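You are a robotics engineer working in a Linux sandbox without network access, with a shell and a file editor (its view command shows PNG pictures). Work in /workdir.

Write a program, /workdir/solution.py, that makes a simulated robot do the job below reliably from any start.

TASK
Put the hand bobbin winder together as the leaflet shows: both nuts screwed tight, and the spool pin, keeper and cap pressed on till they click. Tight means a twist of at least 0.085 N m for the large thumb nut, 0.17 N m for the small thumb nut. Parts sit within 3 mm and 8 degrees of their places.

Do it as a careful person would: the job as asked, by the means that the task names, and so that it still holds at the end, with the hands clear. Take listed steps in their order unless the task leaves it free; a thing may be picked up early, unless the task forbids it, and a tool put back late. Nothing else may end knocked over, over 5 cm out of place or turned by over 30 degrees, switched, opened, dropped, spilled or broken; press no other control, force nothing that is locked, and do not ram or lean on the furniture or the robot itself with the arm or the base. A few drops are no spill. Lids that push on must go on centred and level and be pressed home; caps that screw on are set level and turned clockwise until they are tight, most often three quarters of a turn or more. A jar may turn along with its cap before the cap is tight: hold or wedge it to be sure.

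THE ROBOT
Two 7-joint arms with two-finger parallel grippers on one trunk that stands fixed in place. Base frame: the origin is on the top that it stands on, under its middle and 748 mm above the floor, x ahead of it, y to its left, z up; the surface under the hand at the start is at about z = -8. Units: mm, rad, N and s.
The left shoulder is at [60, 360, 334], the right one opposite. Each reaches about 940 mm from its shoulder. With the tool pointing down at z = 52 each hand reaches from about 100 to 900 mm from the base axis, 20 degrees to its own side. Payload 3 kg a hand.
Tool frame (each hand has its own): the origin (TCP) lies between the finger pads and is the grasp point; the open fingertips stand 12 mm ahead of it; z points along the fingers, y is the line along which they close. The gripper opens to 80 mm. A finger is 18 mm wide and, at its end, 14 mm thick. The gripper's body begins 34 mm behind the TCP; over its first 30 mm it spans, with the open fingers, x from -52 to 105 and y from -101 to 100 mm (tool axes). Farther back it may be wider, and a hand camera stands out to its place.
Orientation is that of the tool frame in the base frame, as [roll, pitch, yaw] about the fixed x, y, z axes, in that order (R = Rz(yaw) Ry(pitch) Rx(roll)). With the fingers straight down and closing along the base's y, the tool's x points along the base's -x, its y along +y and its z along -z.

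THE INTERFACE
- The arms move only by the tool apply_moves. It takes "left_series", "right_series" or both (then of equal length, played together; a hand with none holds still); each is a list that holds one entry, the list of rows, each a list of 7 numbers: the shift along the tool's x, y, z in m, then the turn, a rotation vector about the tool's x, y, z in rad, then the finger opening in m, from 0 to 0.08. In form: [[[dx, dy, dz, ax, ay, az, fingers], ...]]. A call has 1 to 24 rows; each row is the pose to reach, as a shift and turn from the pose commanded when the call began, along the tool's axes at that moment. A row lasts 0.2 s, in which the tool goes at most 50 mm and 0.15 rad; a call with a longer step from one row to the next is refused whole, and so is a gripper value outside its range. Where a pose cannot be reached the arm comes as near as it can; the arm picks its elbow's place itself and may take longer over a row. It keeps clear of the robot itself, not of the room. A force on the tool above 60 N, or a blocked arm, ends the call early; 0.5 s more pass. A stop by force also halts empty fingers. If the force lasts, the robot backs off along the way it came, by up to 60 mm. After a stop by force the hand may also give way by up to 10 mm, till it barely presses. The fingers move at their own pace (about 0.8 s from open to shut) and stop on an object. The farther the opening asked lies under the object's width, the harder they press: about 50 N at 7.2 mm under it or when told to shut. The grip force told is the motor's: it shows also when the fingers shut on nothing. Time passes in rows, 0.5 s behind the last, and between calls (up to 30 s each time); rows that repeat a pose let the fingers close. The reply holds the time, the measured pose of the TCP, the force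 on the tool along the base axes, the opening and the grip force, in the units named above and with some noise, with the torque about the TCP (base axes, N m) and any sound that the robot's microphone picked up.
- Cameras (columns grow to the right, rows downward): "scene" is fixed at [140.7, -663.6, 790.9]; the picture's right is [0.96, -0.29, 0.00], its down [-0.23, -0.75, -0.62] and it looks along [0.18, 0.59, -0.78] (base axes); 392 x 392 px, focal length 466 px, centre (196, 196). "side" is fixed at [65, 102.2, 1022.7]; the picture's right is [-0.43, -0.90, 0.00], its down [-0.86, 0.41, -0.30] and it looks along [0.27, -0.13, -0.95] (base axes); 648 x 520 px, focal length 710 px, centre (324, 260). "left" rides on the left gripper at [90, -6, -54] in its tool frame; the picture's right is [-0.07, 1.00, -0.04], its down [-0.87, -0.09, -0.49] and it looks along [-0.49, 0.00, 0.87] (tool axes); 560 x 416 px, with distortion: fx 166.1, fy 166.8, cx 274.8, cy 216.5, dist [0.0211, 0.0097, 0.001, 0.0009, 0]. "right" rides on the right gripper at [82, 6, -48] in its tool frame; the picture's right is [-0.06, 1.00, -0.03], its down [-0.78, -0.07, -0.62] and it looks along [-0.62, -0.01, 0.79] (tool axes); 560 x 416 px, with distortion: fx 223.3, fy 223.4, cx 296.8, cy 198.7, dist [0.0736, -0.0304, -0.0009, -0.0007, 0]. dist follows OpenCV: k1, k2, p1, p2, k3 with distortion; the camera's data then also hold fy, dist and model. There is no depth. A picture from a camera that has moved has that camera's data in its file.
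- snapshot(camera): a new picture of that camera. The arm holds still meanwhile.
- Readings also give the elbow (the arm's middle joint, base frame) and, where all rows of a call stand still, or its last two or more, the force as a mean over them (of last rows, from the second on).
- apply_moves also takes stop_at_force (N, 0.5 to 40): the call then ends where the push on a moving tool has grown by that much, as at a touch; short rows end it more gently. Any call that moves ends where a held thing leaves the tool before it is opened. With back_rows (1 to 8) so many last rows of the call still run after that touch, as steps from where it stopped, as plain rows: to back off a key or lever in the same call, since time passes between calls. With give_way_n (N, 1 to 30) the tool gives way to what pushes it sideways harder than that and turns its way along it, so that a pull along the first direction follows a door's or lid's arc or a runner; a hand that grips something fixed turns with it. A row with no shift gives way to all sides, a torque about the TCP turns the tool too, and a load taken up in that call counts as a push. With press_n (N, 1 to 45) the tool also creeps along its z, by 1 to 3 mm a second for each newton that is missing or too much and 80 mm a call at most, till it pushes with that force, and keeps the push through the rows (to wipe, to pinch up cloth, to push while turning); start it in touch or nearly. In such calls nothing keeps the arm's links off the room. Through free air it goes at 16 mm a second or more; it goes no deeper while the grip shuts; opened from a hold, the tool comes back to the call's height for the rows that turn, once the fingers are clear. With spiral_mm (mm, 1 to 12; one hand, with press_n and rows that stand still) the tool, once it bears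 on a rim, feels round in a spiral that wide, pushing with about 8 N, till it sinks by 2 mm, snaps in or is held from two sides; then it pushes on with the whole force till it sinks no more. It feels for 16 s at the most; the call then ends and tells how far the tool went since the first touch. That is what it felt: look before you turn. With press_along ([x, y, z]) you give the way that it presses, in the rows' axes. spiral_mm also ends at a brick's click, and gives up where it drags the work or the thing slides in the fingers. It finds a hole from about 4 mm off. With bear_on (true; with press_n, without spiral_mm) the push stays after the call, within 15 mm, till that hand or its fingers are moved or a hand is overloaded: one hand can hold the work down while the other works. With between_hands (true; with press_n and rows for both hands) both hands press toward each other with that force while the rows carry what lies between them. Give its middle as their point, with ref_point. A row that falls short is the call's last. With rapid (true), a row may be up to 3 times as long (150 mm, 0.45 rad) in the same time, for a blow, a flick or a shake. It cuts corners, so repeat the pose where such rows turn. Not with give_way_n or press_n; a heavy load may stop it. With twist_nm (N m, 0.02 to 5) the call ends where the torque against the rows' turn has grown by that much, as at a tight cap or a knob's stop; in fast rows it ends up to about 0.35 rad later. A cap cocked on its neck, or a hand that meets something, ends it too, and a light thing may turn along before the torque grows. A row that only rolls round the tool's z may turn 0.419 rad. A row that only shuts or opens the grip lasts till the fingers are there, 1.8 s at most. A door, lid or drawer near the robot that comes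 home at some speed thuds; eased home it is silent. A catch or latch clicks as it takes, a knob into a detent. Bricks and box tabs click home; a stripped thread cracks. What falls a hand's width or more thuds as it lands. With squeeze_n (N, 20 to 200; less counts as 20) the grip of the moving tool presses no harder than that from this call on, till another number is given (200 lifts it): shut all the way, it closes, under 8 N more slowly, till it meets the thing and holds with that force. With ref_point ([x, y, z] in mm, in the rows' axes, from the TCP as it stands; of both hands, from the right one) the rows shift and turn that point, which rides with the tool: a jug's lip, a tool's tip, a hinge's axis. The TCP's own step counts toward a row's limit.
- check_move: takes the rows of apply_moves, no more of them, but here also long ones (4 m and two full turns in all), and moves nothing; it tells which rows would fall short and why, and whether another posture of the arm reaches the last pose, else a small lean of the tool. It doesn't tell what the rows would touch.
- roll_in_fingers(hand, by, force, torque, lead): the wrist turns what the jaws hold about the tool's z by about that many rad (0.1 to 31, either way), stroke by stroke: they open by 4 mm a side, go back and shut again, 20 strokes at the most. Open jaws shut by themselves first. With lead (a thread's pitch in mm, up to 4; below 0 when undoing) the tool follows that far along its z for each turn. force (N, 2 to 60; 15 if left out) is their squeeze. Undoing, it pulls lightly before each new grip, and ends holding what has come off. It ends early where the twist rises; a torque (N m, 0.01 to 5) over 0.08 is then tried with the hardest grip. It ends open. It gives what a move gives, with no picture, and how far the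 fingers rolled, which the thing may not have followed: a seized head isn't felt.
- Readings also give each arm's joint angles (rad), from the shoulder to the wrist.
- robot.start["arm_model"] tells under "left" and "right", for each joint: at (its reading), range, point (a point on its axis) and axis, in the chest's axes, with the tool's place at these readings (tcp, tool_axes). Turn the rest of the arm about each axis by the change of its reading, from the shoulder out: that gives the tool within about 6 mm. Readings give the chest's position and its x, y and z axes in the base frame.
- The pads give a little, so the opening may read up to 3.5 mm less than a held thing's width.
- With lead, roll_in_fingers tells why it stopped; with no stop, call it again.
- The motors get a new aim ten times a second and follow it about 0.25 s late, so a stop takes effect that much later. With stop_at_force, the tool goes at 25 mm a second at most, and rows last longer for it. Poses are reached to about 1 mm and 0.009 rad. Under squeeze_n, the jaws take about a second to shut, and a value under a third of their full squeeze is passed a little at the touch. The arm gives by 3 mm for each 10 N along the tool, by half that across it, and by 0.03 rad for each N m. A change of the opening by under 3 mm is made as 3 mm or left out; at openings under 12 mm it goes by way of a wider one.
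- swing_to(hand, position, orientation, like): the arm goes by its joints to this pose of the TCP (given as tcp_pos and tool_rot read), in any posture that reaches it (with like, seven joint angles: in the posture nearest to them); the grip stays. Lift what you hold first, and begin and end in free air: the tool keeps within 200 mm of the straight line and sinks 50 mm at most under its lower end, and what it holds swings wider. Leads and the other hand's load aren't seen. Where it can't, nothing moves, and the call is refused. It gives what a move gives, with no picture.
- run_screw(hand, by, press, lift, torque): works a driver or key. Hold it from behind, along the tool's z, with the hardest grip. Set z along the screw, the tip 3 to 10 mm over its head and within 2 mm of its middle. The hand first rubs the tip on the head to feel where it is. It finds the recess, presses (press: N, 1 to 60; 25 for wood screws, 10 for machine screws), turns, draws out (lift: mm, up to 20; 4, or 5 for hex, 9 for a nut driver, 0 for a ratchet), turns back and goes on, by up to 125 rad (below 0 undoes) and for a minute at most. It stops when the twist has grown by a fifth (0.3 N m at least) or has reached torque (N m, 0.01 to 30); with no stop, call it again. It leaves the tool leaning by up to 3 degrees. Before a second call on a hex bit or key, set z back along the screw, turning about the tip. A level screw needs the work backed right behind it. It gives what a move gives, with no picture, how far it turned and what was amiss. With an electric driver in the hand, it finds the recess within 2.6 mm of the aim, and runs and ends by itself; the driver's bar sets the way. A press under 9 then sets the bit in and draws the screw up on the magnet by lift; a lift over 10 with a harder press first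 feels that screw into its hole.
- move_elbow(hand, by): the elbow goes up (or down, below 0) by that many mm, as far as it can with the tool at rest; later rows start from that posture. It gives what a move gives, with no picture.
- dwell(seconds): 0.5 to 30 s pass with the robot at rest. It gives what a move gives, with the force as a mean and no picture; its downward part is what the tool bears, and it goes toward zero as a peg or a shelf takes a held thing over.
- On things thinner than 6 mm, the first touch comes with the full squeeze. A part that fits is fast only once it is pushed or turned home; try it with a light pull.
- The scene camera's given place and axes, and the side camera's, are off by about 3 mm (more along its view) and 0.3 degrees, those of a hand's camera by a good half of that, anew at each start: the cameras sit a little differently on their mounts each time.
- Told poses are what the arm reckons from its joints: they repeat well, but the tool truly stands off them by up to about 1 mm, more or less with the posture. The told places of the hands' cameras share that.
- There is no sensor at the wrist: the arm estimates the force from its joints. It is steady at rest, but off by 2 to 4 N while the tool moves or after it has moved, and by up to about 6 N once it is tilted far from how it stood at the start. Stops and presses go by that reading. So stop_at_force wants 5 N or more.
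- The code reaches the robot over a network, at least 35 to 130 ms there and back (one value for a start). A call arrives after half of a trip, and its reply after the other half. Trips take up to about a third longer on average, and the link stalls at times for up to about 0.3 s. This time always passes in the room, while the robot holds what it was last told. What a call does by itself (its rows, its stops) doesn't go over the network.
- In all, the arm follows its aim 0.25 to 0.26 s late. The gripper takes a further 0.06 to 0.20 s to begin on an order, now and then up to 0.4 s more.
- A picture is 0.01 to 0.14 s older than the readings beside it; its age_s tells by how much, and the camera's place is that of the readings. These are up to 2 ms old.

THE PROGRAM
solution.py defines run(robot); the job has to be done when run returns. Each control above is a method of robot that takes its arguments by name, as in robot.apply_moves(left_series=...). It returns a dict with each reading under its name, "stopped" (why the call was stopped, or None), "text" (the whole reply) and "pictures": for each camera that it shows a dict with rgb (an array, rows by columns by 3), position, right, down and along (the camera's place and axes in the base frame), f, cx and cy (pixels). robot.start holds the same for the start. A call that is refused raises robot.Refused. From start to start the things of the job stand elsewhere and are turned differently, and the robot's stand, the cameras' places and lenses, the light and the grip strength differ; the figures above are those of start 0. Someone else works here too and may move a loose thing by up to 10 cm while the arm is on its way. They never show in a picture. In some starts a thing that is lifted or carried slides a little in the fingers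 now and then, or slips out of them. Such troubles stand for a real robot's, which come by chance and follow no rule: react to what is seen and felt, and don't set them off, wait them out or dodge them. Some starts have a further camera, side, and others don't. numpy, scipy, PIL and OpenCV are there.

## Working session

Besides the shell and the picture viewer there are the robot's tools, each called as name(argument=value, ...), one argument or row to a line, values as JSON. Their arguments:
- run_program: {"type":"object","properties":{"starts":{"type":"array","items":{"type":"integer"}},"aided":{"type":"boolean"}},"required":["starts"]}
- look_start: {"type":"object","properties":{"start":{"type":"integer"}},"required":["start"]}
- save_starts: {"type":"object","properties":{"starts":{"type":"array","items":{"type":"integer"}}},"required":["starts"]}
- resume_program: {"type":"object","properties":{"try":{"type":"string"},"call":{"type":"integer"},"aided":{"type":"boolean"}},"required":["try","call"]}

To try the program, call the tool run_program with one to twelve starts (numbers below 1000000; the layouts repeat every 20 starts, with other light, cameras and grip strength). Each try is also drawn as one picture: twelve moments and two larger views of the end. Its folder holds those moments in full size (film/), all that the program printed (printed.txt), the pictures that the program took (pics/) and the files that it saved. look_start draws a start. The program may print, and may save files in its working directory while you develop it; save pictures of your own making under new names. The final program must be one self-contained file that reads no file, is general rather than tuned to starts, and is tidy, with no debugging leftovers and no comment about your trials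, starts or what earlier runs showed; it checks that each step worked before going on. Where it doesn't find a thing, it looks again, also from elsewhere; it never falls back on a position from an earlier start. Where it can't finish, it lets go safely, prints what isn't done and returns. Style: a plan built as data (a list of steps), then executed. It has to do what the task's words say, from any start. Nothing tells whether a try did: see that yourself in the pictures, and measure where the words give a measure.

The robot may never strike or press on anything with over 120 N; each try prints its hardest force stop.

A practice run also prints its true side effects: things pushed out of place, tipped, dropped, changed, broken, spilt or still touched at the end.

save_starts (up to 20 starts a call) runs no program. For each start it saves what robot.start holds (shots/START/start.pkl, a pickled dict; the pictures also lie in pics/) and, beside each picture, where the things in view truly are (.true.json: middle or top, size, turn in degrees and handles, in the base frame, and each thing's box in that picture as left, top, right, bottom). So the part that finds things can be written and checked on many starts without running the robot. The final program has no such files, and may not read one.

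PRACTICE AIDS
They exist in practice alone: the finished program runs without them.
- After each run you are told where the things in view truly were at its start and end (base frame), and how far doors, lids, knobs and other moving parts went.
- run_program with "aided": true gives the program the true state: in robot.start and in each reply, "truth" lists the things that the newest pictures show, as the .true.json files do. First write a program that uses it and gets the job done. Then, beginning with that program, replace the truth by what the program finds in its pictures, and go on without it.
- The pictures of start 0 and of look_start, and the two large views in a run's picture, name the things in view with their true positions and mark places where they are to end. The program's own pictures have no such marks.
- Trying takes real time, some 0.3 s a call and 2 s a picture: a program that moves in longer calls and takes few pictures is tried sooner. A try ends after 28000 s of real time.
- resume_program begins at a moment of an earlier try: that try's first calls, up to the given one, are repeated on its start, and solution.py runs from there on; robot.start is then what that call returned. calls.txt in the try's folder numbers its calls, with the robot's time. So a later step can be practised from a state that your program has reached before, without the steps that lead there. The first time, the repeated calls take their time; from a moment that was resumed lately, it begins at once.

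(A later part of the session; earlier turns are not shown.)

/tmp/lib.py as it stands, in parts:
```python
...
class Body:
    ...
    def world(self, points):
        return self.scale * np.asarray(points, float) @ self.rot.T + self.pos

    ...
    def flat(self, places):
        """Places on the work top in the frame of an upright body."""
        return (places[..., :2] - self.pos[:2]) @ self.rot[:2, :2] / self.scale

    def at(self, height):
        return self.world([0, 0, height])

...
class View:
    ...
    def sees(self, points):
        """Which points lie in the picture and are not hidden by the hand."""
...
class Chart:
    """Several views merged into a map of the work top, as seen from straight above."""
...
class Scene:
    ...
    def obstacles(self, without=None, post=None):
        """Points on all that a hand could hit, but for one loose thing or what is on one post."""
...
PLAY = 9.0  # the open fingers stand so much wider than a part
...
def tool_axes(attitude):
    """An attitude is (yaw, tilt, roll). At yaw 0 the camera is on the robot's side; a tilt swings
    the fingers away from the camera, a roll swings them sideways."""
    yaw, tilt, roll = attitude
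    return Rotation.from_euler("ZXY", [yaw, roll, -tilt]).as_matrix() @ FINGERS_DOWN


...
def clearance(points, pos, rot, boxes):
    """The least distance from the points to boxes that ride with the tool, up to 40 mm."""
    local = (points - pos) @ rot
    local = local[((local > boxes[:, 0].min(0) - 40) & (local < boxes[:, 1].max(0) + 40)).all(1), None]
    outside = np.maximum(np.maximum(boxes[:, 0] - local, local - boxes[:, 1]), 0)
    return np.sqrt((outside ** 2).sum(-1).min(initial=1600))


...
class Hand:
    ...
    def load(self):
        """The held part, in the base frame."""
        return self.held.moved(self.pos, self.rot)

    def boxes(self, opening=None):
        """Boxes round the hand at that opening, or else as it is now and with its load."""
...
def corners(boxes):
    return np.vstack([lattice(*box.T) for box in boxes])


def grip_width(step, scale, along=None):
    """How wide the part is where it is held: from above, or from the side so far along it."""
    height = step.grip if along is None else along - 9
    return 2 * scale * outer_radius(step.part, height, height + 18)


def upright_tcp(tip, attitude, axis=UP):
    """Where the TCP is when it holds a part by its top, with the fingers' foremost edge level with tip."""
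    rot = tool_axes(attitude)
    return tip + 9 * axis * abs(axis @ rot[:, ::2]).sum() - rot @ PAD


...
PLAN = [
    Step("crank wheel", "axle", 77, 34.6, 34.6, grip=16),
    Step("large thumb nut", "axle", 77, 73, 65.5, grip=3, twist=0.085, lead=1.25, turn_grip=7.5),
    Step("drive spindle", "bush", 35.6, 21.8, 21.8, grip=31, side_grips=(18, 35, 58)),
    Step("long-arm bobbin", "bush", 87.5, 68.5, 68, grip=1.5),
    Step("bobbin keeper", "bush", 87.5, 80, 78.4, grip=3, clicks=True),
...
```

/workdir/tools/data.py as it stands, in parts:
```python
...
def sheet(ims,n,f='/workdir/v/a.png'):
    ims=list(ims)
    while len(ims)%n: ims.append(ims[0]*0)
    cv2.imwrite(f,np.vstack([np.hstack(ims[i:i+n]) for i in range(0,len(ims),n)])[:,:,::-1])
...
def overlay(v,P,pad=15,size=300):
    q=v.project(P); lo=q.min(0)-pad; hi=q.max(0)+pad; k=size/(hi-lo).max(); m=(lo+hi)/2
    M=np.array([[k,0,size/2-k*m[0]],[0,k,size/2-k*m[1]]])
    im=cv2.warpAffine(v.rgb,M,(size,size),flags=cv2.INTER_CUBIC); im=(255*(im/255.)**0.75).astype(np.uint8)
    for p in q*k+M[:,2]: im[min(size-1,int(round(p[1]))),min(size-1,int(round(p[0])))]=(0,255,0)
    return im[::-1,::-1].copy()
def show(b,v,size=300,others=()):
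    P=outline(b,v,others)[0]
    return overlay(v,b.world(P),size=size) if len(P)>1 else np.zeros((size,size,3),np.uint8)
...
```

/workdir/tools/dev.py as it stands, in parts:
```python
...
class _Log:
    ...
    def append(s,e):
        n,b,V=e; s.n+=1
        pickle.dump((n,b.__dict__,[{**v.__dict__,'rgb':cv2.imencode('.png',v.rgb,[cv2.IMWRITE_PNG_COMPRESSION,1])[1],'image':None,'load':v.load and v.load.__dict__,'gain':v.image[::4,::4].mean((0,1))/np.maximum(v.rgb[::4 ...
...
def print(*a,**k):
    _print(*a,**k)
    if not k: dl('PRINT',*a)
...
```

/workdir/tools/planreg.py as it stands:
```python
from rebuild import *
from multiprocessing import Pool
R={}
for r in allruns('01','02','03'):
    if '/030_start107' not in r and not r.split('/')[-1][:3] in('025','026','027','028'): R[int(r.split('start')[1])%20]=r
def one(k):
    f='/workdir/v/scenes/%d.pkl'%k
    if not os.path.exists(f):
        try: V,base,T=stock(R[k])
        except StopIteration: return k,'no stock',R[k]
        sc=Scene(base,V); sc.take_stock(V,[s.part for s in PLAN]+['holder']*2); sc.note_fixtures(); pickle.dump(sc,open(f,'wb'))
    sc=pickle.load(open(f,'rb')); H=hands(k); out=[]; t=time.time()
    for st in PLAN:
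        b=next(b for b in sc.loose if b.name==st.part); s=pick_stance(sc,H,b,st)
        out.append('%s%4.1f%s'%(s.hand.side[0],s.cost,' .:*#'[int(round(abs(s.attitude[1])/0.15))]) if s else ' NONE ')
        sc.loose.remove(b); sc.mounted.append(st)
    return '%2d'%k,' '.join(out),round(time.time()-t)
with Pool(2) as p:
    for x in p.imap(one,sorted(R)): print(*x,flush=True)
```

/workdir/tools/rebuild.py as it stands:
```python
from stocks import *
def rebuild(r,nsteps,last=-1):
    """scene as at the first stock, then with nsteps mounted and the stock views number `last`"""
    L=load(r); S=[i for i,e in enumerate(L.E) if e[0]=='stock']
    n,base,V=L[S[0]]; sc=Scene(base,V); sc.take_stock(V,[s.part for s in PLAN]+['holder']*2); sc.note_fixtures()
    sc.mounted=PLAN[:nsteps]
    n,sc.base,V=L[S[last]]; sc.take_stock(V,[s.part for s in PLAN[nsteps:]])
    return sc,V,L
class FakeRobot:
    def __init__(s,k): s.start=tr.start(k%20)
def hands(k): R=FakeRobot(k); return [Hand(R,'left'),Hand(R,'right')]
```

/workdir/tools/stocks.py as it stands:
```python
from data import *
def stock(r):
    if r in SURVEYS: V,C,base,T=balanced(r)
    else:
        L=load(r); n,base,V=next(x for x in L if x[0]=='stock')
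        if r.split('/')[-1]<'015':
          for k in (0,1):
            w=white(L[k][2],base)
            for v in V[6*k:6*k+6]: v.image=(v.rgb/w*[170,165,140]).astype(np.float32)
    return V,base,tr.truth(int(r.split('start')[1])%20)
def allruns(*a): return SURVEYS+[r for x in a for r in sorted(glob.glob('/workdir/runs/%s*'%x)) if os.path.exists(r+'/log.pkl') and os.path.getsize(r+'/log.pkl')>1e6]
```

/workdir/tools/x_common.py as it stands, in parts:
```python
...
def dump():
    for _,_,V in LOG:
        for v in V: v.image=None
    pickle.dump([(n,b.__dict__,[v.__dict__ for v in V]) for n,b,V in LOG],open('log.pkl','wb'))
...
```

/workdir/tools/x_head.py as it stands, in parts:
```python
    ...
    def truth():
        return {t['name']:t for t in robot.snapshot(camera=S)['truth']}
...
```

run_program(
  starts=[173,175,176,177,178,179,180,187],
)

```text
start 173: the program ran to its end; ended at 1556 s after 802 calls; force stops 0; side effects: none; picture: runs/050_start173/film.png
truly, at the start (base frame, mm): crank wheel middle [487.0, -124.0, 22.0], turned 0.0 degrees; drive spindle middle [443.0, 152.0, 36.0], turned -2.0 degrees; long-arm bobbin middle [480.0, 369.0, 10.0], turned -72.0 degrees; tension disc middle [380.0, 318.0, 19.0], turned -84.0 degrees; tension disc middle [377.0, 384.0, 19.0], turned -84.0 degrees; tension spring middle [456.0, 453.0, 12.0], turned 100.0 degrees; large spool middle [500.0, 184.0, 34.0], turned -43.0 degrees; large thumb nut middle [316.0, -298.0, 11.0], turned 24.0 degrees; bobbin keeper middle [414.0, -283.0, 12.0], turned -9.0 degrees; small thumb nut middle [493.0, -314.0, 11.0], turned 162.0 degrees; spool pin middle [425.0, 433.0, 17.0], turned -22.0 degrees; spool cap middle [500.0, -272.0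, 13.0], turned -68.0 degrees; bobbin winder leaflet middle [666.0, 76.0, 128.0], turned -88.0 degrees; winder base middle [358.0, 68.0, 42.0], turned -87.0 degrees; project board middle [391.0, 69.0, 9.0], turned -87.0 degrees
truly, at the end (base frame, mm): crank wheel middle [363.0, 21.0, 56.0], turned 170.0 degrees; drive spindle middle [332.0, 79.0, 57.0], turned 84.0 degrees; long-arm bobbin middle [332.0, 79.0, 74.0], turned -61.0 degrees; tension disc middle [321.0, 144.0, 41.0], turned -47.0 degrees; tension disc middle [321.0, 144.0, 45.0], turned -59.0 degrees; tension spring middle [321.0, 144.0, 55.0], turned 138.0 degrees; large spool middle [386.0, 152.0, 77.0], turned -7.0 degrees; large thumb nut middle [363.0, 21.0, 74.0], turned -87.0 degrees; bobbin keeper middle [332.0, 79.0, 87.0], turned 38.0 degrees; small thumb nut middle [321.0, 144.0, 70.0], turned -121.0 degrees; spool pin middle [385.0, 151.0, 73.0], turned 118.0 degrees; spool cap middle [385.0, 151.0, 116.0], turned -19.0 degrees; laundry tub middle [631.0, -826.0, 28.0], turned -83.0 degrees
large spool: it slipped out of the fingers
The winder is put together.
confirmed 12 real 1929 cpu 81 mem 259

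start 175: the program ran to its end; ended at 1206 s after 701 calls; force stops 0; side effects: none; picture: runs/050_start175/film.png
truly, at the start (base frame, mm): crank wheel middle [392.0, -269.0, 19.0], turned -161.0 degrees; drive spindle middle [445.0, -103.0, 32.0], turned 2.0 degrees; long-arm bobbin middle [249.0, -319.0, 6.0], turned -135.0 degrees; tension disc middle [349.0, 196.0, 15.0], turned -105.0 degrees; tension disc middle [355.0, 262.0, 15.0], turned 94.0 degrees; tension spring middle [297.0, -388.0, 9.0], turned 91.0 degrees; large spool middle [458.0, 26.0, 30.0], turned 22.0 degrees; large thumb nut middle [236.0, -387.0, 8.0], turned -128.0 degrees; bobbin keeper middle [343.0, 308.0, 8.0], turned -173.0 degrees; small thumb nut middle [526.0, 177.0, -1.0], turned 175.0 degrees; spool pin middle [425.0, 241.0, 13.0], turned 34.0 degrees; spool cap middle [427.0, -409.0, 9.0], turned -16.0 degrees; bobbin winder leaflet middle [599.0, -73.0, 125.0], turned -95.0 degrees; project board middle [326.0, -47.0, 6.0], turned -95.0 degrees; winder base middle [293.0, -44.0, 38.0], turned -95.0 degrees
truly, at the end (base frame, mm): crank wheel middle [293.0, -91.0, 52.0], turned -126.0 degrees; drive spindle middle [271.0, -30.0, 53.0], turned 83.0 degrees; long-arm bobbin middle [271.0, -29.0, 69.0], turned -77.0 degrees; tension disc middle [269.0, 35.0, 37.0], turned -64.0 degrees; tension disc middle [269.0, 35.0, 41.0], turned 159.0 degrees; tension spring middle [268.0, 34.0, 51.0], turned 84.0 degrees; large spool middle [458.0, 26.0, 30.0], turned 22.0 degrees; large thumb nut middle [292.0, -91.0, 70.0], turned -110.0 degrees; bobbin keeper middle [271.0, -30.0, 82.0], turned -179.0 degrees; small thumb nut middle [542.0, 178.0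, -1.0], turned -140.0 degrees; spool pin middle [427.0, 239.0, 14.0], turned -16.0 degrees; spool cap middle [427.0, -408.0, 9.0], turned -16.0 degrees
small thumb nut: the fingers did not close on it
small thumb nut: the fingers did not close on it
small thumb nut: no hand can get at it
small thumb nut: no hand can get at it
small thumb nut: no hand can get at it
small thumb nut: no hand can get at it
small thumb nut: no hand can get at it
Stopped: the small thumb nut could not be put on. Not done: small thumb nut, spool pin, large spool, spool cap
confirmed 8 real 1172 cpu 68 mem 259

start 176: the program ran to its end; ended at 1562 s after 752 calls; force stops 0; side effects: none; picture: runs/050_start176/film.png
truly, at the start (base frame, mm): crank wheel middle [452.0, -194.0, 19.0], turned -46.0 degrees; drive spindle middle [485.0, -44.0, 33.0], turned 142.0 degrees; long-arm bobbin middle [287.0, 272.0, 6.0], turned 84.0 degrees; tension disc middle [343.0, 274.0, 15.0], turned 100.0 degrees; tension disc middle [337.0, 342.0, 15.0], turned 85.0 degrees; tension spring middle [453.0, -348.0, 9.0], turned 101.0 degrees; large spool middle [456.0, 126.0, 31.0], turned -160.0 degrees; large thumb nut middle [309.0, -210.0, 8.0], turned -58.0 degrees; bobbin keeper middle [403.0, 426.0, 8.0], turned -62.0 degrees; small thumb nut middle [312.0, -336.0, 8.0], turned 79.0 degrees; spool pin middle [486.0, 359.0, 9.0], turned 42.0 degrees; spool cap middle [513.0, -312.0, 9.0], turned 129.0 degrees; bobbin winder leaflet middle [638.0, 45.0, 124.0], turned -85.0 degrees; project board middle [364.0, 22.0, 5.0], turned -85.0 degrees; winder base middle [330.0, 19.0, 39.0], turned -85.0 degrees
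truly, at the end (base frame, mm): crank wheel middle [337.0, -27.0, 53.0], turned -1.0 degrees; drive spindle middle [304.0, 31.0, 54.0], turned -150.0 degrees; long-arm bobbin middle [305.0, 31.0, 71.0], turned 60.0 degrees; tension disc middle [291.0, 96.0, 42.0], turned -167.0 degrees; tension disc middle [291.0, 96.0, 37.0], turned 79.0 degrees; tension spring middle [291.0, 96.0, 52.0], turned 162.0 degrees; large spool middle [356.0, 106.0, 75.0], turned -136.0 degrees; large thumb nut middle [337.0, -27.0, 72.0], turned -75.0 degrees; bobbin keeper middle [304.0, 31.0, 84.0], turned -105.0 degrees; small thumb nut middle [290.0, 96.0, 67.0], turned -52.0 degrees; spool pin middle [356.0, 106.0, 70.0], turned 88.0 degrees; spool cap middle [356.0, 106.0, 114.0], turned -180.0 degrees
The winder is put together.
confirmed 12 real 1992 cpu 94 mem 258

start 177: the program ran to its end; ended at 1298 s after 656 calls; force stops 0; side effects: none; picture: runs/050_start177/film.png
truly, at the start (base frame, mm): crank wheel middle [391.0, -175.0, 18.0], turned 102.0 degrees; drive spindle middle [497.0, 75.0, 32.0], turned 160.0 degrees; long-arm bobbin middle [475.0, 340.0, 5.0], turned -87.0 degrees; tension disc middle [373.0, 293.0, 14.0], turned -80.0 degrees; tension disc middle [379.0, 360.0, 14.0], turned -84.0 degrees; tension spring middle [464.0, 437.0, 8.0], turned -65.0 degrees; large spool middle [452.0, 119.0, 30.0], turned -67.0 degrees; large thumb nut middle [400.0, -338.0, 7.0], turned 144.0 degrees; bobbin keeper middle [238.0, -236.0, 7.0], turned -75.0 degrees; small thumb nut middle [237.0, -293.0, 7.0], turned -49.0 degrees; spool pin middle [345.0, 447.0, 9.0], turned 118.0 degrees; spool cap middle [310.0, -205.0, 8.0], turned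 91.0 degrees; bobbin winder leaflet middle [622.0, 3.0, 123.0], turned -95.0 degrees; project board middle [352.0, 46.0, 4.0], turned -95.0 degrees; winder base middle [319.0, 48.0, 37.0], turned -95.0 degrees
truly, at the end (base frame, mm): crank wheel middle [319.0, 2.0, 51.0], turned -104.0 degrees; drive spindle middle [295.0, 64.0, 53.0], turned 111.0 degrees; long-arm bobbin middle [295.0, 64.0, 69.0], turned -108.0 degrees; tension disc middle [292.0, 129.0, 41.0], turned -100.0 degrees; tension disc middle [293.0, 129.0, 36.0], turned -1.0 degrees; tension spring middle [292.0, 130.0, 51.0], turned -120.0 degrees; large spool middle [358.0, 128.0, 73.0], turned -85.0 degrees; large thumb nut middle [319.0, 2.0, 70.0], turned 156.0 degrees; bobbin keeper middle [295.0, 64.0, 82.0], turned -42.0 degrees; small thumb nut middle [292.0, 129.0, 65.0], turned -72.0 degrees; spool pin middle [357.0, 129.0, 68.0], turned 77.0 degrees; spool cap middle [358.0, 129.0, 111.0], turned 119.0 degrees; laundry tub middle [474.0, -873.0, 25.0], turned -91.0 degrees
The winder is put together.
confirmed 12 real 1744 cpu 60 mem 258

start 178: the program ran to its end; ended at 1370 s after 692 calls; force stops 0; side effects: none; picture: runs/050_start178/film.png
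truly, at the start (base frame, mm): crank wheel middle [437.0, -196.0, 24.0], turned -84.0 degrees; drive spindle middle [498.0, -18.0, 38.0], turned -97.0 degrees; long-arm bobbin middle [440.0, 280.0, 11.0], turned -16.0 degrees; tension disc middle [394.0, 281.0, 20.0], turned 105.0 degrees; tension disc middle [397.0, 350.0, 20.0], turned 98.0 degrees; tension spring middle [418.0, 382.0, 14.0], turned -127.0 degrees; large spool middle [505.0, 153.0, 36.0], turned 69.0 degrees; large thumb nut middle [341.0, -367.0, 13.0], turned 92.0 degrees; bobbin keeper middle [542.0, -259.0, 3.0], turned 53.0 degrees; small thumb nut middle [458.0, -316.0, 13.0], turned -90.0 degrees; spool pin middle [480.0, 427.0, 12.0], turned -75.0 degrees; spool cap middle [311.0, -290.0, 14.0], turned 134.0 degrees; bobbin winder leaflet middle [657.0, 10.0, 128.0], turned -93.0 degrees; winder base middle [347.0, 24.0, 44.0], turned -93.0 degrees; project board middle [382.0, 22.0, 10.0], turned -93.0 degrees
truly, at the end (base frame, mm): crank wheel middle [350.0, -26.0, 59.0], turned -12.0 degrees; drive spindle middle [323.0, 37.0, 60.0], turned -131.0 degrees; long-arm bobbin middle [323.0, 37.0, 78.0], turned -55.0 degrees; tension disc middle [316.0, 104.0, 48.0], turned 74.0 degrees; tension disc middle [317.0, 105.0, 43.0], turned 100.0 degrees; tension spring middle [317.0, 104.0, 58.0], turned -118.0 degrees; large spool middle [384.0, 106.0, 81.0], turned 33.0 degrees; large thumb nut middle [349.0, -26.0, 78.0], turned -133.0 degrees; bobbin keeper middle [323.0, 37.0, 91.0], turned -28.0 degrees; small thumb nut middle [317.0, 105.0, 73.0], turned -13.0 degrees; spool pin middle [384.0, 107.0, 77.0], turned 55.0 degrees; spool cap middle [384.0, 107.0, 121.0], turned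 165.0 degrees; laundry tub middle [540.0, -891.0, 32.0], turned -89.0 degrees
The winder is put together.
confirmed 12 real 1783 cpu 67 mem 258

start 179: the program ran to its end; ended at 1430 s after 702 calls; force stops 0; side effects: none; picture: runs/050_start179/film.png
truly, at the start (base frame, mm): crank wheel middle [403.0, -311.0, 22.0], turned 127.0 degrees; drive spindle middle [480.0, -101.0, 35.0], turned 70.0 degrees; long-arm bobbin middle [333.0, 262.0, 10.0], turned 48.0 degrees; tension disc middle [365.0, 163.0, 18.0], turned -89.0 degrees; tension disc middle [369.0, 228.0, 18.0], turned -112.0 degrees; tension spring middle [434.0, -395.0, 12.0], turned 83.0 degrees; large spool middle [477.0, 13.0, 33.0], turned -32.0 degrees; large thumb nut middle [437.0, -454.0, 11.0], turned 51.0 degrees; bobbin keeper middle [400.0, 260.0, 12.0], turned 83.0 degrees; small thumb nut middle [306.0, -296.0, 11.0], turned 27.0 degrees; spool pin middle [487.0, 168.0, 17.0], turned 31.0 degrees; spool cap middle [317.0, -457.0, 12.0], turned 71.0 degrees; bobbin winder leaflet middle [618.0, -109.0, 128.0], turned -92.0 degrees; project board middle [350.0, -79.0, 9.0], turned -94.0 degrees; winder base middle [317.0, -77.0, 41.0], turned -94.0 degrees
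truly, at the end (base frame, mm): crank wheel middle [317.0, -124.0, 54.0], turned 120.0 degrees; drive spindle middle [294.0, -64.0, 56.0], turned -155.0 degrees; long-arm bobbin middle [294.0, -64.0, 72.0], turned 45.0 degrees; tension disc middle [291.0, 0.0, 39.0], turned -101.0 degrees; tension disc middle [290.0, -1.0, 44.0], turned -123.0 degrees; tension spring middle [290.0, -1.0, 54.0], turned -169.0 degrees; large spool middle [354.0, 0.0, 75.0], turned -101.0 degrees; large thumb nut middle [317.0, -124.0, 72.0], turned -62.0 degrees; bobbin keeper middle [294.0, -64.0, 84.0], turned 119.0 degrees; small thumb nut middle [290.0, 0.0, 68.0], turned 144.0 degrees; spool pin middle [354.0, 0.0, 71.0], turned 119.0 degrees; spool cap middle [354.0, 0.0, 112.0], turned 176.0 degrees
The winder is put together.
confirmed 12 real 1896 cpu 63 mem 258

start 180: the program ran to its end; ended at 1380 s after 679 calls; force stops 0; side effects: none; picture: runs/050_start180/film.png
truly, at the start (base frame, mm): crank wheel middle [407.0, -228.0, 18.0], turned -138.0 degrees; drive spindle middle [514.0, 28.0, 32.0], turned 117.0 degrees; long-arm bobbin middle [313.0, 327.0, 6.0], turned -178.0 degrees; tension disc middle [390.0, 201.0, 14.0], turned -95.0 degrees; tension disc middle [398.0, 266.0, 14.0], turned -110.0 degrees; tension spring middle [371.0, -394.0, 8.0], turned 97.0 degrees; large spool middle [463.0, 53.0, 30.0], turned -29.0 degrees; large thumb nut middle [296.0, -402.0, 8.0], turned 39.0 degrees; bobbin keeper middle [321.0, 147.0, 8.0], turned 4.0 degrees; small thumb nut middle [305.0, -222.0, 8.0], turned -100.0 degrees; spool pin middle [543.0, 215.0, 7.0], turned -59.0 degrees; spool cap middle [442.0, -393.0, 9.0], turned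 42.0 degrees; bobbin winder leaflet middle [636.0, -60.0, 124.0], turned -97.0 degrees; project board middle [363.0, -39.0, 5.0], turned -96.0 degrees; winder base middle [331.0, -35.0, 37.0], turned -96.0 degrees
truly, at the end (base frame, mm): crank wheel middle [328.0, -81.0, 51.0], turned 144.0 degrees; drive spindle middle [308.0, -20.0, 52.0], turned 74.0 degrees; long-arm bobbin middle [308.0, -20.0, 68.0], turned 178.0 degrees; tension disc middle [307.0, 43.0, 36.0], turned -132.0 degrees; tension disc middle [307.0, 43.0, 40.0], turned -146.0 degrees; tension spring middle [307.0, 44.0, 50.0], turned 150.0 degrees; large spool middle [371.0, 40.0, 72.0], turned -3.0 degrees; large thumb nut middle [329.0, -81.0, 68.0], turned -107.0 degrees; bobbin keeper middle [308.0, -20.0, 81.0], turned 9.0 degrees; small thumb nut middle [307.0, 43.0, 64.0], turned -151.0 degrees; spool pin middle [370.0, 41.0, 67.0], turned -68.0 degrees; spool cap middle [371.0, 41.0, 109.0], turned 99.0 degrees
The winder is put together.
confirmed 12 real 1710 cpu 65 mem 257

start 187: the program ran to its end; ended at 1441 s after 704 calls; force stops 0; side effects: none; picture: runs/050_start187/film.png
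truly, at the start (base frame, mm): crank wheel middle [444.0, -250.0, 21.0], turned 76.0 degrees; drive spindle middle [405.0, 71.0, 35.0], turned 154.0 degrees; long-arm bobbin middle [409.0, -423.0, 8.0], turned 113.0 degrees; tension disc middle [386.0, 180.0, 17.0], turned -111.0 degrees; tension disc middle [392.0, 248.0, 17.0], turned -101.0 degrees; tension spring middle [304.0, 162.0, 11.0], turned 122.0 degrees; large spool middle [483.0, -86.0, 33.0], turned 102.0 degrees; large thumb nut middle [315.0, -231.0, 10.0], turned 68.0 degrees; bobbin keeper middle [286.0, -394.0, 10.0], turned -145.0 degrees; small thumb nut middle [512.0, 257.0, 10.0], turned -131.0 degrees; spool pin middle [347.0, 337.0, 12.0], turned 138.0 degrees; spool cap middle [339.0, -449.0, 11.0], turned 61.0 degrees; bobbin winder leaflet middle [638.0, -95.0, 126.0], turned -95.0 degrees; project board middle [364.0, -72.0, 7.0], turned -95.0 degrees; winder base middle [330.0, -69.0, 41.0], turned -95.0 degrees
truly, at the end (base frame, mm): crank wheel middle [329.0, -115.0, 55.0], turned 141.0 degrees; drive spindle middle [307.0, -52.0, 56.0], turned 169.0 degrees; long-arm bobbin middle [307.0, -52.0, 73.0], turned -173.0 degrees; tension disc middle [304.0, 15.0, 39.0], turned -136.0 degrees; tension disc middle [304.0, 14.0, 44.0], turned -125.0 degrees; tension spring middle [304.0, 14.0, 54.0], turned -161.0 degrees; large spool middle [371.0, 12.0, 77.0], turned -139.0 degrees; large thumb nut middle [328.0, -115.0, 73.0], turned -18.0 degrees; bobbin keeper middle [307.0, -52.0, 86.0], turned -150.0 degrees; small thumb nut middle [304.0, 14.0, 69.0], turned -74.0 degrees; spool pin middle [371.0, 13.0, 72.0], turned -108.0 degrees; spool cap middle [371.0, 13.0, 116.0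], turned 163.0 degrees
The winder is put together.
confirmed 12 real 2002 cpu 67 mem 257
```

```bash
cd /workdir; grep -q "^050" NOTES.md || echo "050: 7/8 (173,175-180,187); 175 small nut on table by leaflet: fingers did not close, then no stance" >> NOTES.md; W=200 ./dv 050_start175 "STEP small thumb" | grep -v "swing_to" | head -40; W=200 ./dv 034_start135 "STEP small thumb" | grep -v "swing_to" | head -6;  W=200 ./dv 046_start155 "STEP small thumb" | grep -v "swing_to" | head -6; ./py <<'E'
L=load('050_start175'); I=[i for i,e in enumerate(L.E) if e[0]=='follow small thumb nut']; ims=[]
for i in I[:2]:
    n,b,V=L[i]; ims+=[show(b,v,240) for v in V]+[cv2.resize(V[-1].rgb[::-1,::-1],(240,240))]
sheet(ims,4)
E
```

```text
 853 #454 STEP small thumb nut
 866 #463 follow 65 small thumb nut [526.38 177.17 -0.6 ] [0.2 0.31 0.1 ] ax [0. 0. 1.] q 0.87 
 866 #463 stance left [527.24 182.56 19.31] [1.44 -0.45 0. ] cost 7.8
 884 #471 left {'squeeze_n': 200.0} [527.3,183.0,19.9] F [1.8,0.0,4.4] M -0.08 w 0.0 
 887 #473 PRINT small thumb nut: the fingers did not close on it
 945 #514 stock 66 4 of 4 [('pool cap',428,-408,10),('ge spool',459,26,31),('pool pin',426,241,13,'L'),('humb nut',525,176,-1)]
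 961 #524 follow 67 small thumb nut [524.96 175.72 -0.64] [0.32 -0.06 -0.67] ax [0. 0. 1.] q 0.91 
 961 #524 stance left [524.07 176.82 17.23] [-0.76 0.15 0. ] cost 9.4
 973 #530 left {'squeeze_n': 200.0} [524.0,176.5,17.6] F [0.1,-0.7,0.5] M 0.16 w 0.0 
 976 #532 PRINT small thumb nut: the fingers did not close on it
1033 #573 stock 68 4 of 4 [('pool cap',428,-408,10),('ge spool',459,26,31),('pool pin',426,241,13,'L'),('humb nut',542,179,-1)]
1086 #609 stock 69 4 of 4 [('pool cap',428,-408,10),('ge spool',459,26,31),('pool pin',426,241,13,'L'),('humb nut',542,179,-1)]
1141 #649 stock 70 4 of 4 [('pool cap',428,-408,10),('ge spool',459,26,31),('pool pin',426,241,13,'L'),('humb nut',542,178,-1)]
1191 #685 stock 71 4 of 4 [('pool cap',428,-408,10),('ge spool',459,26,31),('pool pin',426,241,13,'L'),('humb nut',542,179,-1)]
1191 #685 PRINT small thumb nut: no hand can get at it
1197 #688 PRINT small thumb nut: no hand can get at it
1199 #690 PRINT small thumb nut: no hand can get at it
1201 #692 PRINT small thumb nut: no hand can get at it
1202 #694 PRINT small thumb nut: no hand can get at it
1204 #696 PRINT Stopped: the small thumb nut could not be put on. Not done: small thumb nut,spool pin,large spool,spool cap
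1206 #698 PRINT confirmed 8 real 1172 cpu 68 mem 259
 785 #419 STEP small thumb nut
 794 #428 follow 50 small thumb nut [527.21 177.36 -1.69] [-0.44 -0.49 0.49] ax [0. 0. 1.] q 0.93 
 794 #428 stance left [525.77 177.82 15.39] [-0.76 0.15 0. ] cost 6.9
 805 #433 left {'squeeze_n': 200.0} [526.0,177.8,15.6] F [-0.6,-1.1,0.3] M -0.02 w 22.2 
 805 #433 held [2.31 -0. 23.31] tilt 0.150
 814 #441 fit 51 locate_base base d [-0.02 -0.23 -0.15] w [0. 0. -0.16] q 0.93 s 0.9393
1054 #615 STEP small thumb nut
1062 #622 follow 87 small thumb nut [526.77 177.49 -1.51] GONE
1071 #628 follow 88 small thumb nut [526.77 177.49 -1.51] [54.23 69.86 0.13] ax [0. 0. 1.] q 0.81 TRUE-est [-0. -0.3 0.4] tilt 0
1077 #634 follow 89 small thumb nut [581.01 247.35 -1.39] [0.89 -0.57 -0.58] ax [0. 0. 1.] q 0.81 TRUE-est [-0.9 0.2 1. ] tilt 0
1077 #634 stance left [581.9 246.78 7.22] [-1. -0. 0.] cost 1.3
1092 #641 left {'squeeze_n': 200.0} [581.8,246.6,7.3] F [-0.9,-0.1,-0.3] M 0.01 w 22.5 
```

View /workdir/v/a.png

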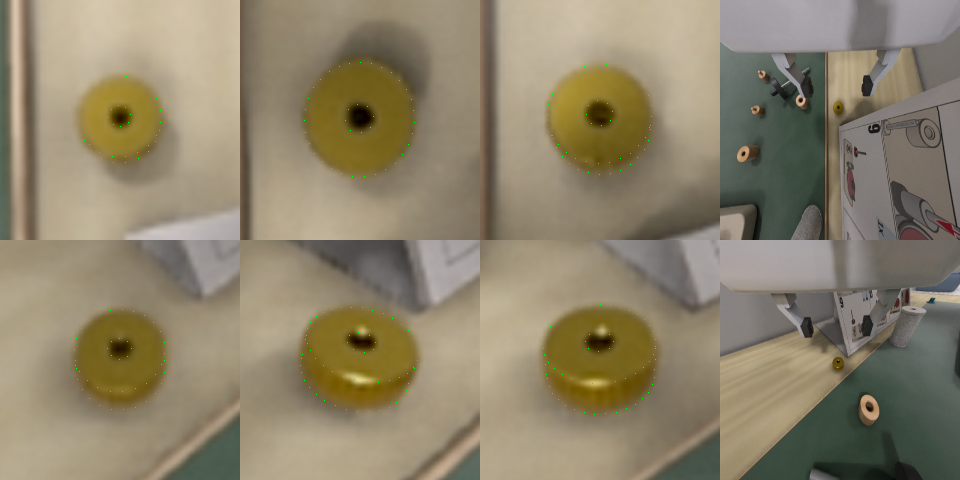

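```bash
cd /workdir && ./py <<'E'
from rebuild import *
sc,V,L=rebuild('050_start175',8,1); H=hands(15); st=PLAN[8]
pickle.dump(sc,open('/workdir/v/sc175.pkl','wb'))
b=[b for b in sc.loose if b.name==st.part][0]
print('level',sc.level,'scale',sc.scale,'nut',b.pos,'in board',sc.board.flat(b.pos),sc.board_half,'in leaflet',sc.leaflet.flat(b.pos))
for t in tr.truth(15):
    if 'board' in t['name'] or 'leaflet' in t['name']: print(t)
print(sc.board.pos,np.degrees(np.arctan2(*sc.board.rot[1::-1,0])),sc.leaflet.pos,np.degrees(np.arctan2(*sc.leaflet.rot[1::-1,0])))
O=sc.obstacles(without=b); h=H[0]; op=grip_width(st,sc.scale)+PLAY; boxes=h.boxes(op)
tips=corners(boxes[1:3]+[[-2,-2,0],[2,2,0]])
for tilt in (0,0.15,0.25):
    out=[]
    for yaw in np.arange(-1,0.3,0.1):
        a=(yaw,tilt,0); p=upright_tcp(b.at(st.grip),a); R=tool_axes(a)
        g=[clearance(O,p,R,x[None]) for x in boxes]; P=p+tips@R.T
        out.append('%.1f:g%.0f(%d)e%.0f'%(yaw,min(g),np.argmin(g),(abs(sc.board.flat(P))-sc.board_half).max(1).min()))
    print(tilt,*out)
ch=Chart(L[65][2]+L[67][2],b.pos[:2]-80,b.pos[:2]+80)
ims=[]
for v in (L[65][2][0],L[65][2][2],L[67][2][0]):
    u=np.linspace(-1,1,400); hh=sc.board_half
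    P=np.vstack([sc.board.world(np.c_[u*hh[0],0*u+s*hh[1],0*u]) for s in(1,-1)]+[sc.board.world(np.c_[0*u+s*hh[0],u*hh[1],0*u]) for s in(1,-1)]+[O])
    P=P[(np.linalg.norm(P-b.pos,axis=1)<85)&v.sees(P)]; ims.append(overlay(v,P,size=400))
sheet(ims,3)
E
```

```text
level 2.4223696740813594 scale 0.9330240402620215 nut [526.38 177.17  -7.13] in board [ 243.17 -178.63] [404.31 151.14] in leaflet [-239.02   -1.55]
{'name': 'bobbin winder leaflet', 'centre': [599.0, -73.0, 125.0], 'size': [420.0, 193.0, 265.0], 'yaw': -95.0, 'tilt': 0, 'foot_top_z': [-8.0, 257.0], 'box': [-64, -25, 195, 286]}
{'name': 'project board', 'centre': [326.0, -47.0, 6.0], 'size': [808.0, 301.0, 27.0], 'yaw': -95.0, 'tilt': 0, 'foot_top_z': [-8.0, 19.0], 'box': [-53, -89, 370, 66]}
[325.16 -47.66   2.42] 84.4724578857422 [504.06 -60.8   -7.58] -95.72957795130823
0 -1.0:g0(7)e-5 -0.9:g0(7)e-4 -0.8:g0(7)e-2 -0.7:g0(7)e-0 -0.6:g0(7)e2 -0.5:g0(7)e4 -0.4:g0(7)e7 -0.3:g0(7)e10 -0.2:g0(0)e13 -0.1:g0(0)e16 -0.0:g0(0)e13 0.1:g0(0)e10 0.2:g0(0)e7
0.15 -1.0:g1(7)e-6 -0.9:g2(7)e-5 -0.8:g2(7)e-3 -0.7:g0(8)e-1 -0.6:g0(8)e1 -0.5:g0(8)e3 -0.4:g0(7)e6 -0.3:g0(7)e9 -0.2:g0(7)e12 -0.1:g0(2)e15 -0.0:g0(2)e12 0.1:g0(0)e9 0.2:g0(0)e6
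0.25 -1.0:g3(8)e-7 -0.9:g1(8)e-5 -0.8:g0(8)e-4 -0.7:g0(8)e-2 -0.6:g0(8)e0 -0.5:g0(8)e3 -0.4:g0(8)e5 -0.3:g0(8)e8 -0.2:g0(7)e11 -0.1:g0(2)e14 -0.0:g0(2)e11 0.1:g0(0)e8 0.2:g0(0)e5
```

View /workdir/v/a.png

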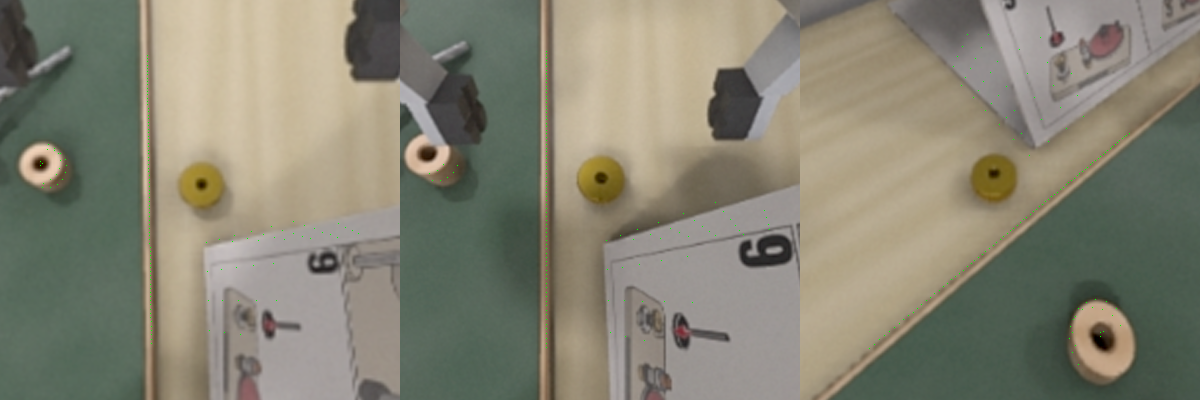

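```bash
cd /workdir && ./py < tools/planreg.py; ./py <<'E'
im=np.full((620,1200,3),255,np.uint8); C={'small thumb nut':(200,170,0),'large thumb nut':(0,0,0),'bobbin keeper':(255,120,0),'long-arm bobbin':(0,0,255),'tension spring':(130,130,130),'spool cap':(0,170,170),'spool pin':(200,0,200),'crank wheel':(255,0,0),'large spool':(200,200,255),'drive spindle':(0,160,0)}
for k in range(20):
    sc=pickle.load(open('/workdir/v/scenes/%d.pkl'%k,'rb'))
    R=sc.base.rot; f=lambda p:tuple((((p-sc.board.pos)@R)[:2]*(1,-1)+(600,420)).astype(int).tolist())
    P=sc.board.world(np.c_[np.array([(1,1),(1,-1),(-1,-1),(-1,1)])*sc.board_half,np.zeros(4)]); cv2.polylines(im,[np.array([f(p) for p in P])],True,(190,230,190))
    P=sc.leaflet.world([(-210,190,0),(-210,0,0),(210,0,0),(210,190,0)]); cv2.polylines(im,[np.array([f(p) for p in P])],False,(200,200,200))
    for b in sc.loose:
        if b.name in C: cv2.circle(im,f(b.middle),6,C[b.name],-1 if b.pos[2]<sc.level-5 else 1)
sheet([im],1)
E
```

```text
 0 r 1.3  l 3.9. l 1.8  r 2.2  l 1.3  l 3.1  l 2.8  r 2.9. l 1.7  l 3.7  l 1.4  r 1.3  4
 1 r 1.3  l 1.3  r 1.8  l 2.2  r 1.4  r 4.5. r 4.7: r 4.2. l 3.0. l 2.4  l 1.4  l 2.2  4
 2 r 1.3  l 2.3  r 1.8  l 1.4  l 1.9  l 3.3. l 3.2. r 3.0. r 1.3  r 1.7  l 1.3  r 1.5  3
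 3 r 1.3  r 4.9: r 1.6  r 2.4  r 1.5  r 4.1. r 4.3  r 3.2. l 2.0  l 1.1  r 1.4  l 2.4  3
 4 r 1.4  l 1.4  l 1.6  l 1.9  l 1.3  l 3.1. l 1.9  r 3.1. l 1.4  r 1.6  l 1.4  r 1.5  2
 5 r 1.3  r 3.2. l 1.8  l 1.4  r 1.3  l 3.0. l 2.3  l 3.3. r 1.3  l 0.7  r 1.3  r 1.3  3
 6 r 1.4  r 1.3  l 1.8  r 1.4  r 2.0  l 3.8. l 2.7  r 2.9. l 1.4  l 0.8  l 1.4  l 2.3  2
 7 r 1.3  l 3.1  l 1.6  r 1.3  l 3.9. l 3.0. l 1.9  r 2.8  l 1.3  r 1.5  r 1.5  r 3.3. 3
 8 r 1.3  l 3.7  l 2.4  r 1.4  l 2.4  r 4.4. r 4.1. r 4.2. r 1.8  l 1.7. l 1.3  r 2.6  3
 9 r 1.3  r 2.9. r 1.6  r 1.4  l 1.4  l 3.2. r 4.1: r 3.0. r 1.7  r 2.0  l 1.4  r 1.3  4
10 r 1.3  r 1.3  l 1.8  r 1.9  l 2.0  l 3.1. l 3.2. l 2.0  r 1.3  l 0.7  l 1.3  r 1.3  2
11 r 1.3  r 1.3  l 1.7  l 1.5  r 1.3  l 3.4. l 2.5  l 2.6  l 3.2  l 0.7  l 1.4  l 2.3  3
12 r 1.3  l 2.1  r 1.7  l 4.2* r 1.3  r 4.4. r 4.7. r 3.2. r 1.3  l 4.3  l 1.4  l 1.4  3
13 r 1.4  l 2.1  l 1.9  l 1.5  r 1.3  l 3.7. l 2.7  l 2.1  r 1.4  l 0.7  l 1.3  r 1.6  2
14 r 1.3  l 2.0  r 1.7  r 1.6  r 1.3  l 3.1. l 3.6. r 3.3. r 1.9  l 1.3  l 1.4  r 3.5: 3
15 r 1.3  l 2.5  r 2.2  l 2.1  r 2.2  l 3.1. l 3.2. l 3.9. l 4.5. l 1.2  l 1.4  r 1.3  3
16 r 1.3  l 1.6  r 1.7  r 2.0  l 1.3  l 4.6* l 3.9. r 3.0. l 2.2  l 0.9  l 1.4  r 1.3  3
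17 r 1.3  r 1.3  l 1.8  l 1.4  l 1.7  l 4.4: l 3.0  l 2.1  l 2.2  l 2.1  l 1.3  l 1.6  2
18 r 1.3  r 3.7. l 1.8  l 1.4  r 3.5. l 3.0  l 2.0  l 1.7  r 1.3  l 1.2  l 1.3  l 2.0  2
19 r 1.4  r 1.3  r 2.0  r 2.0  l 1.4  l 3.1. l 2.8  r 2.7  l 2.0  l 1.6  l 1.4  r 3.6: 3
```

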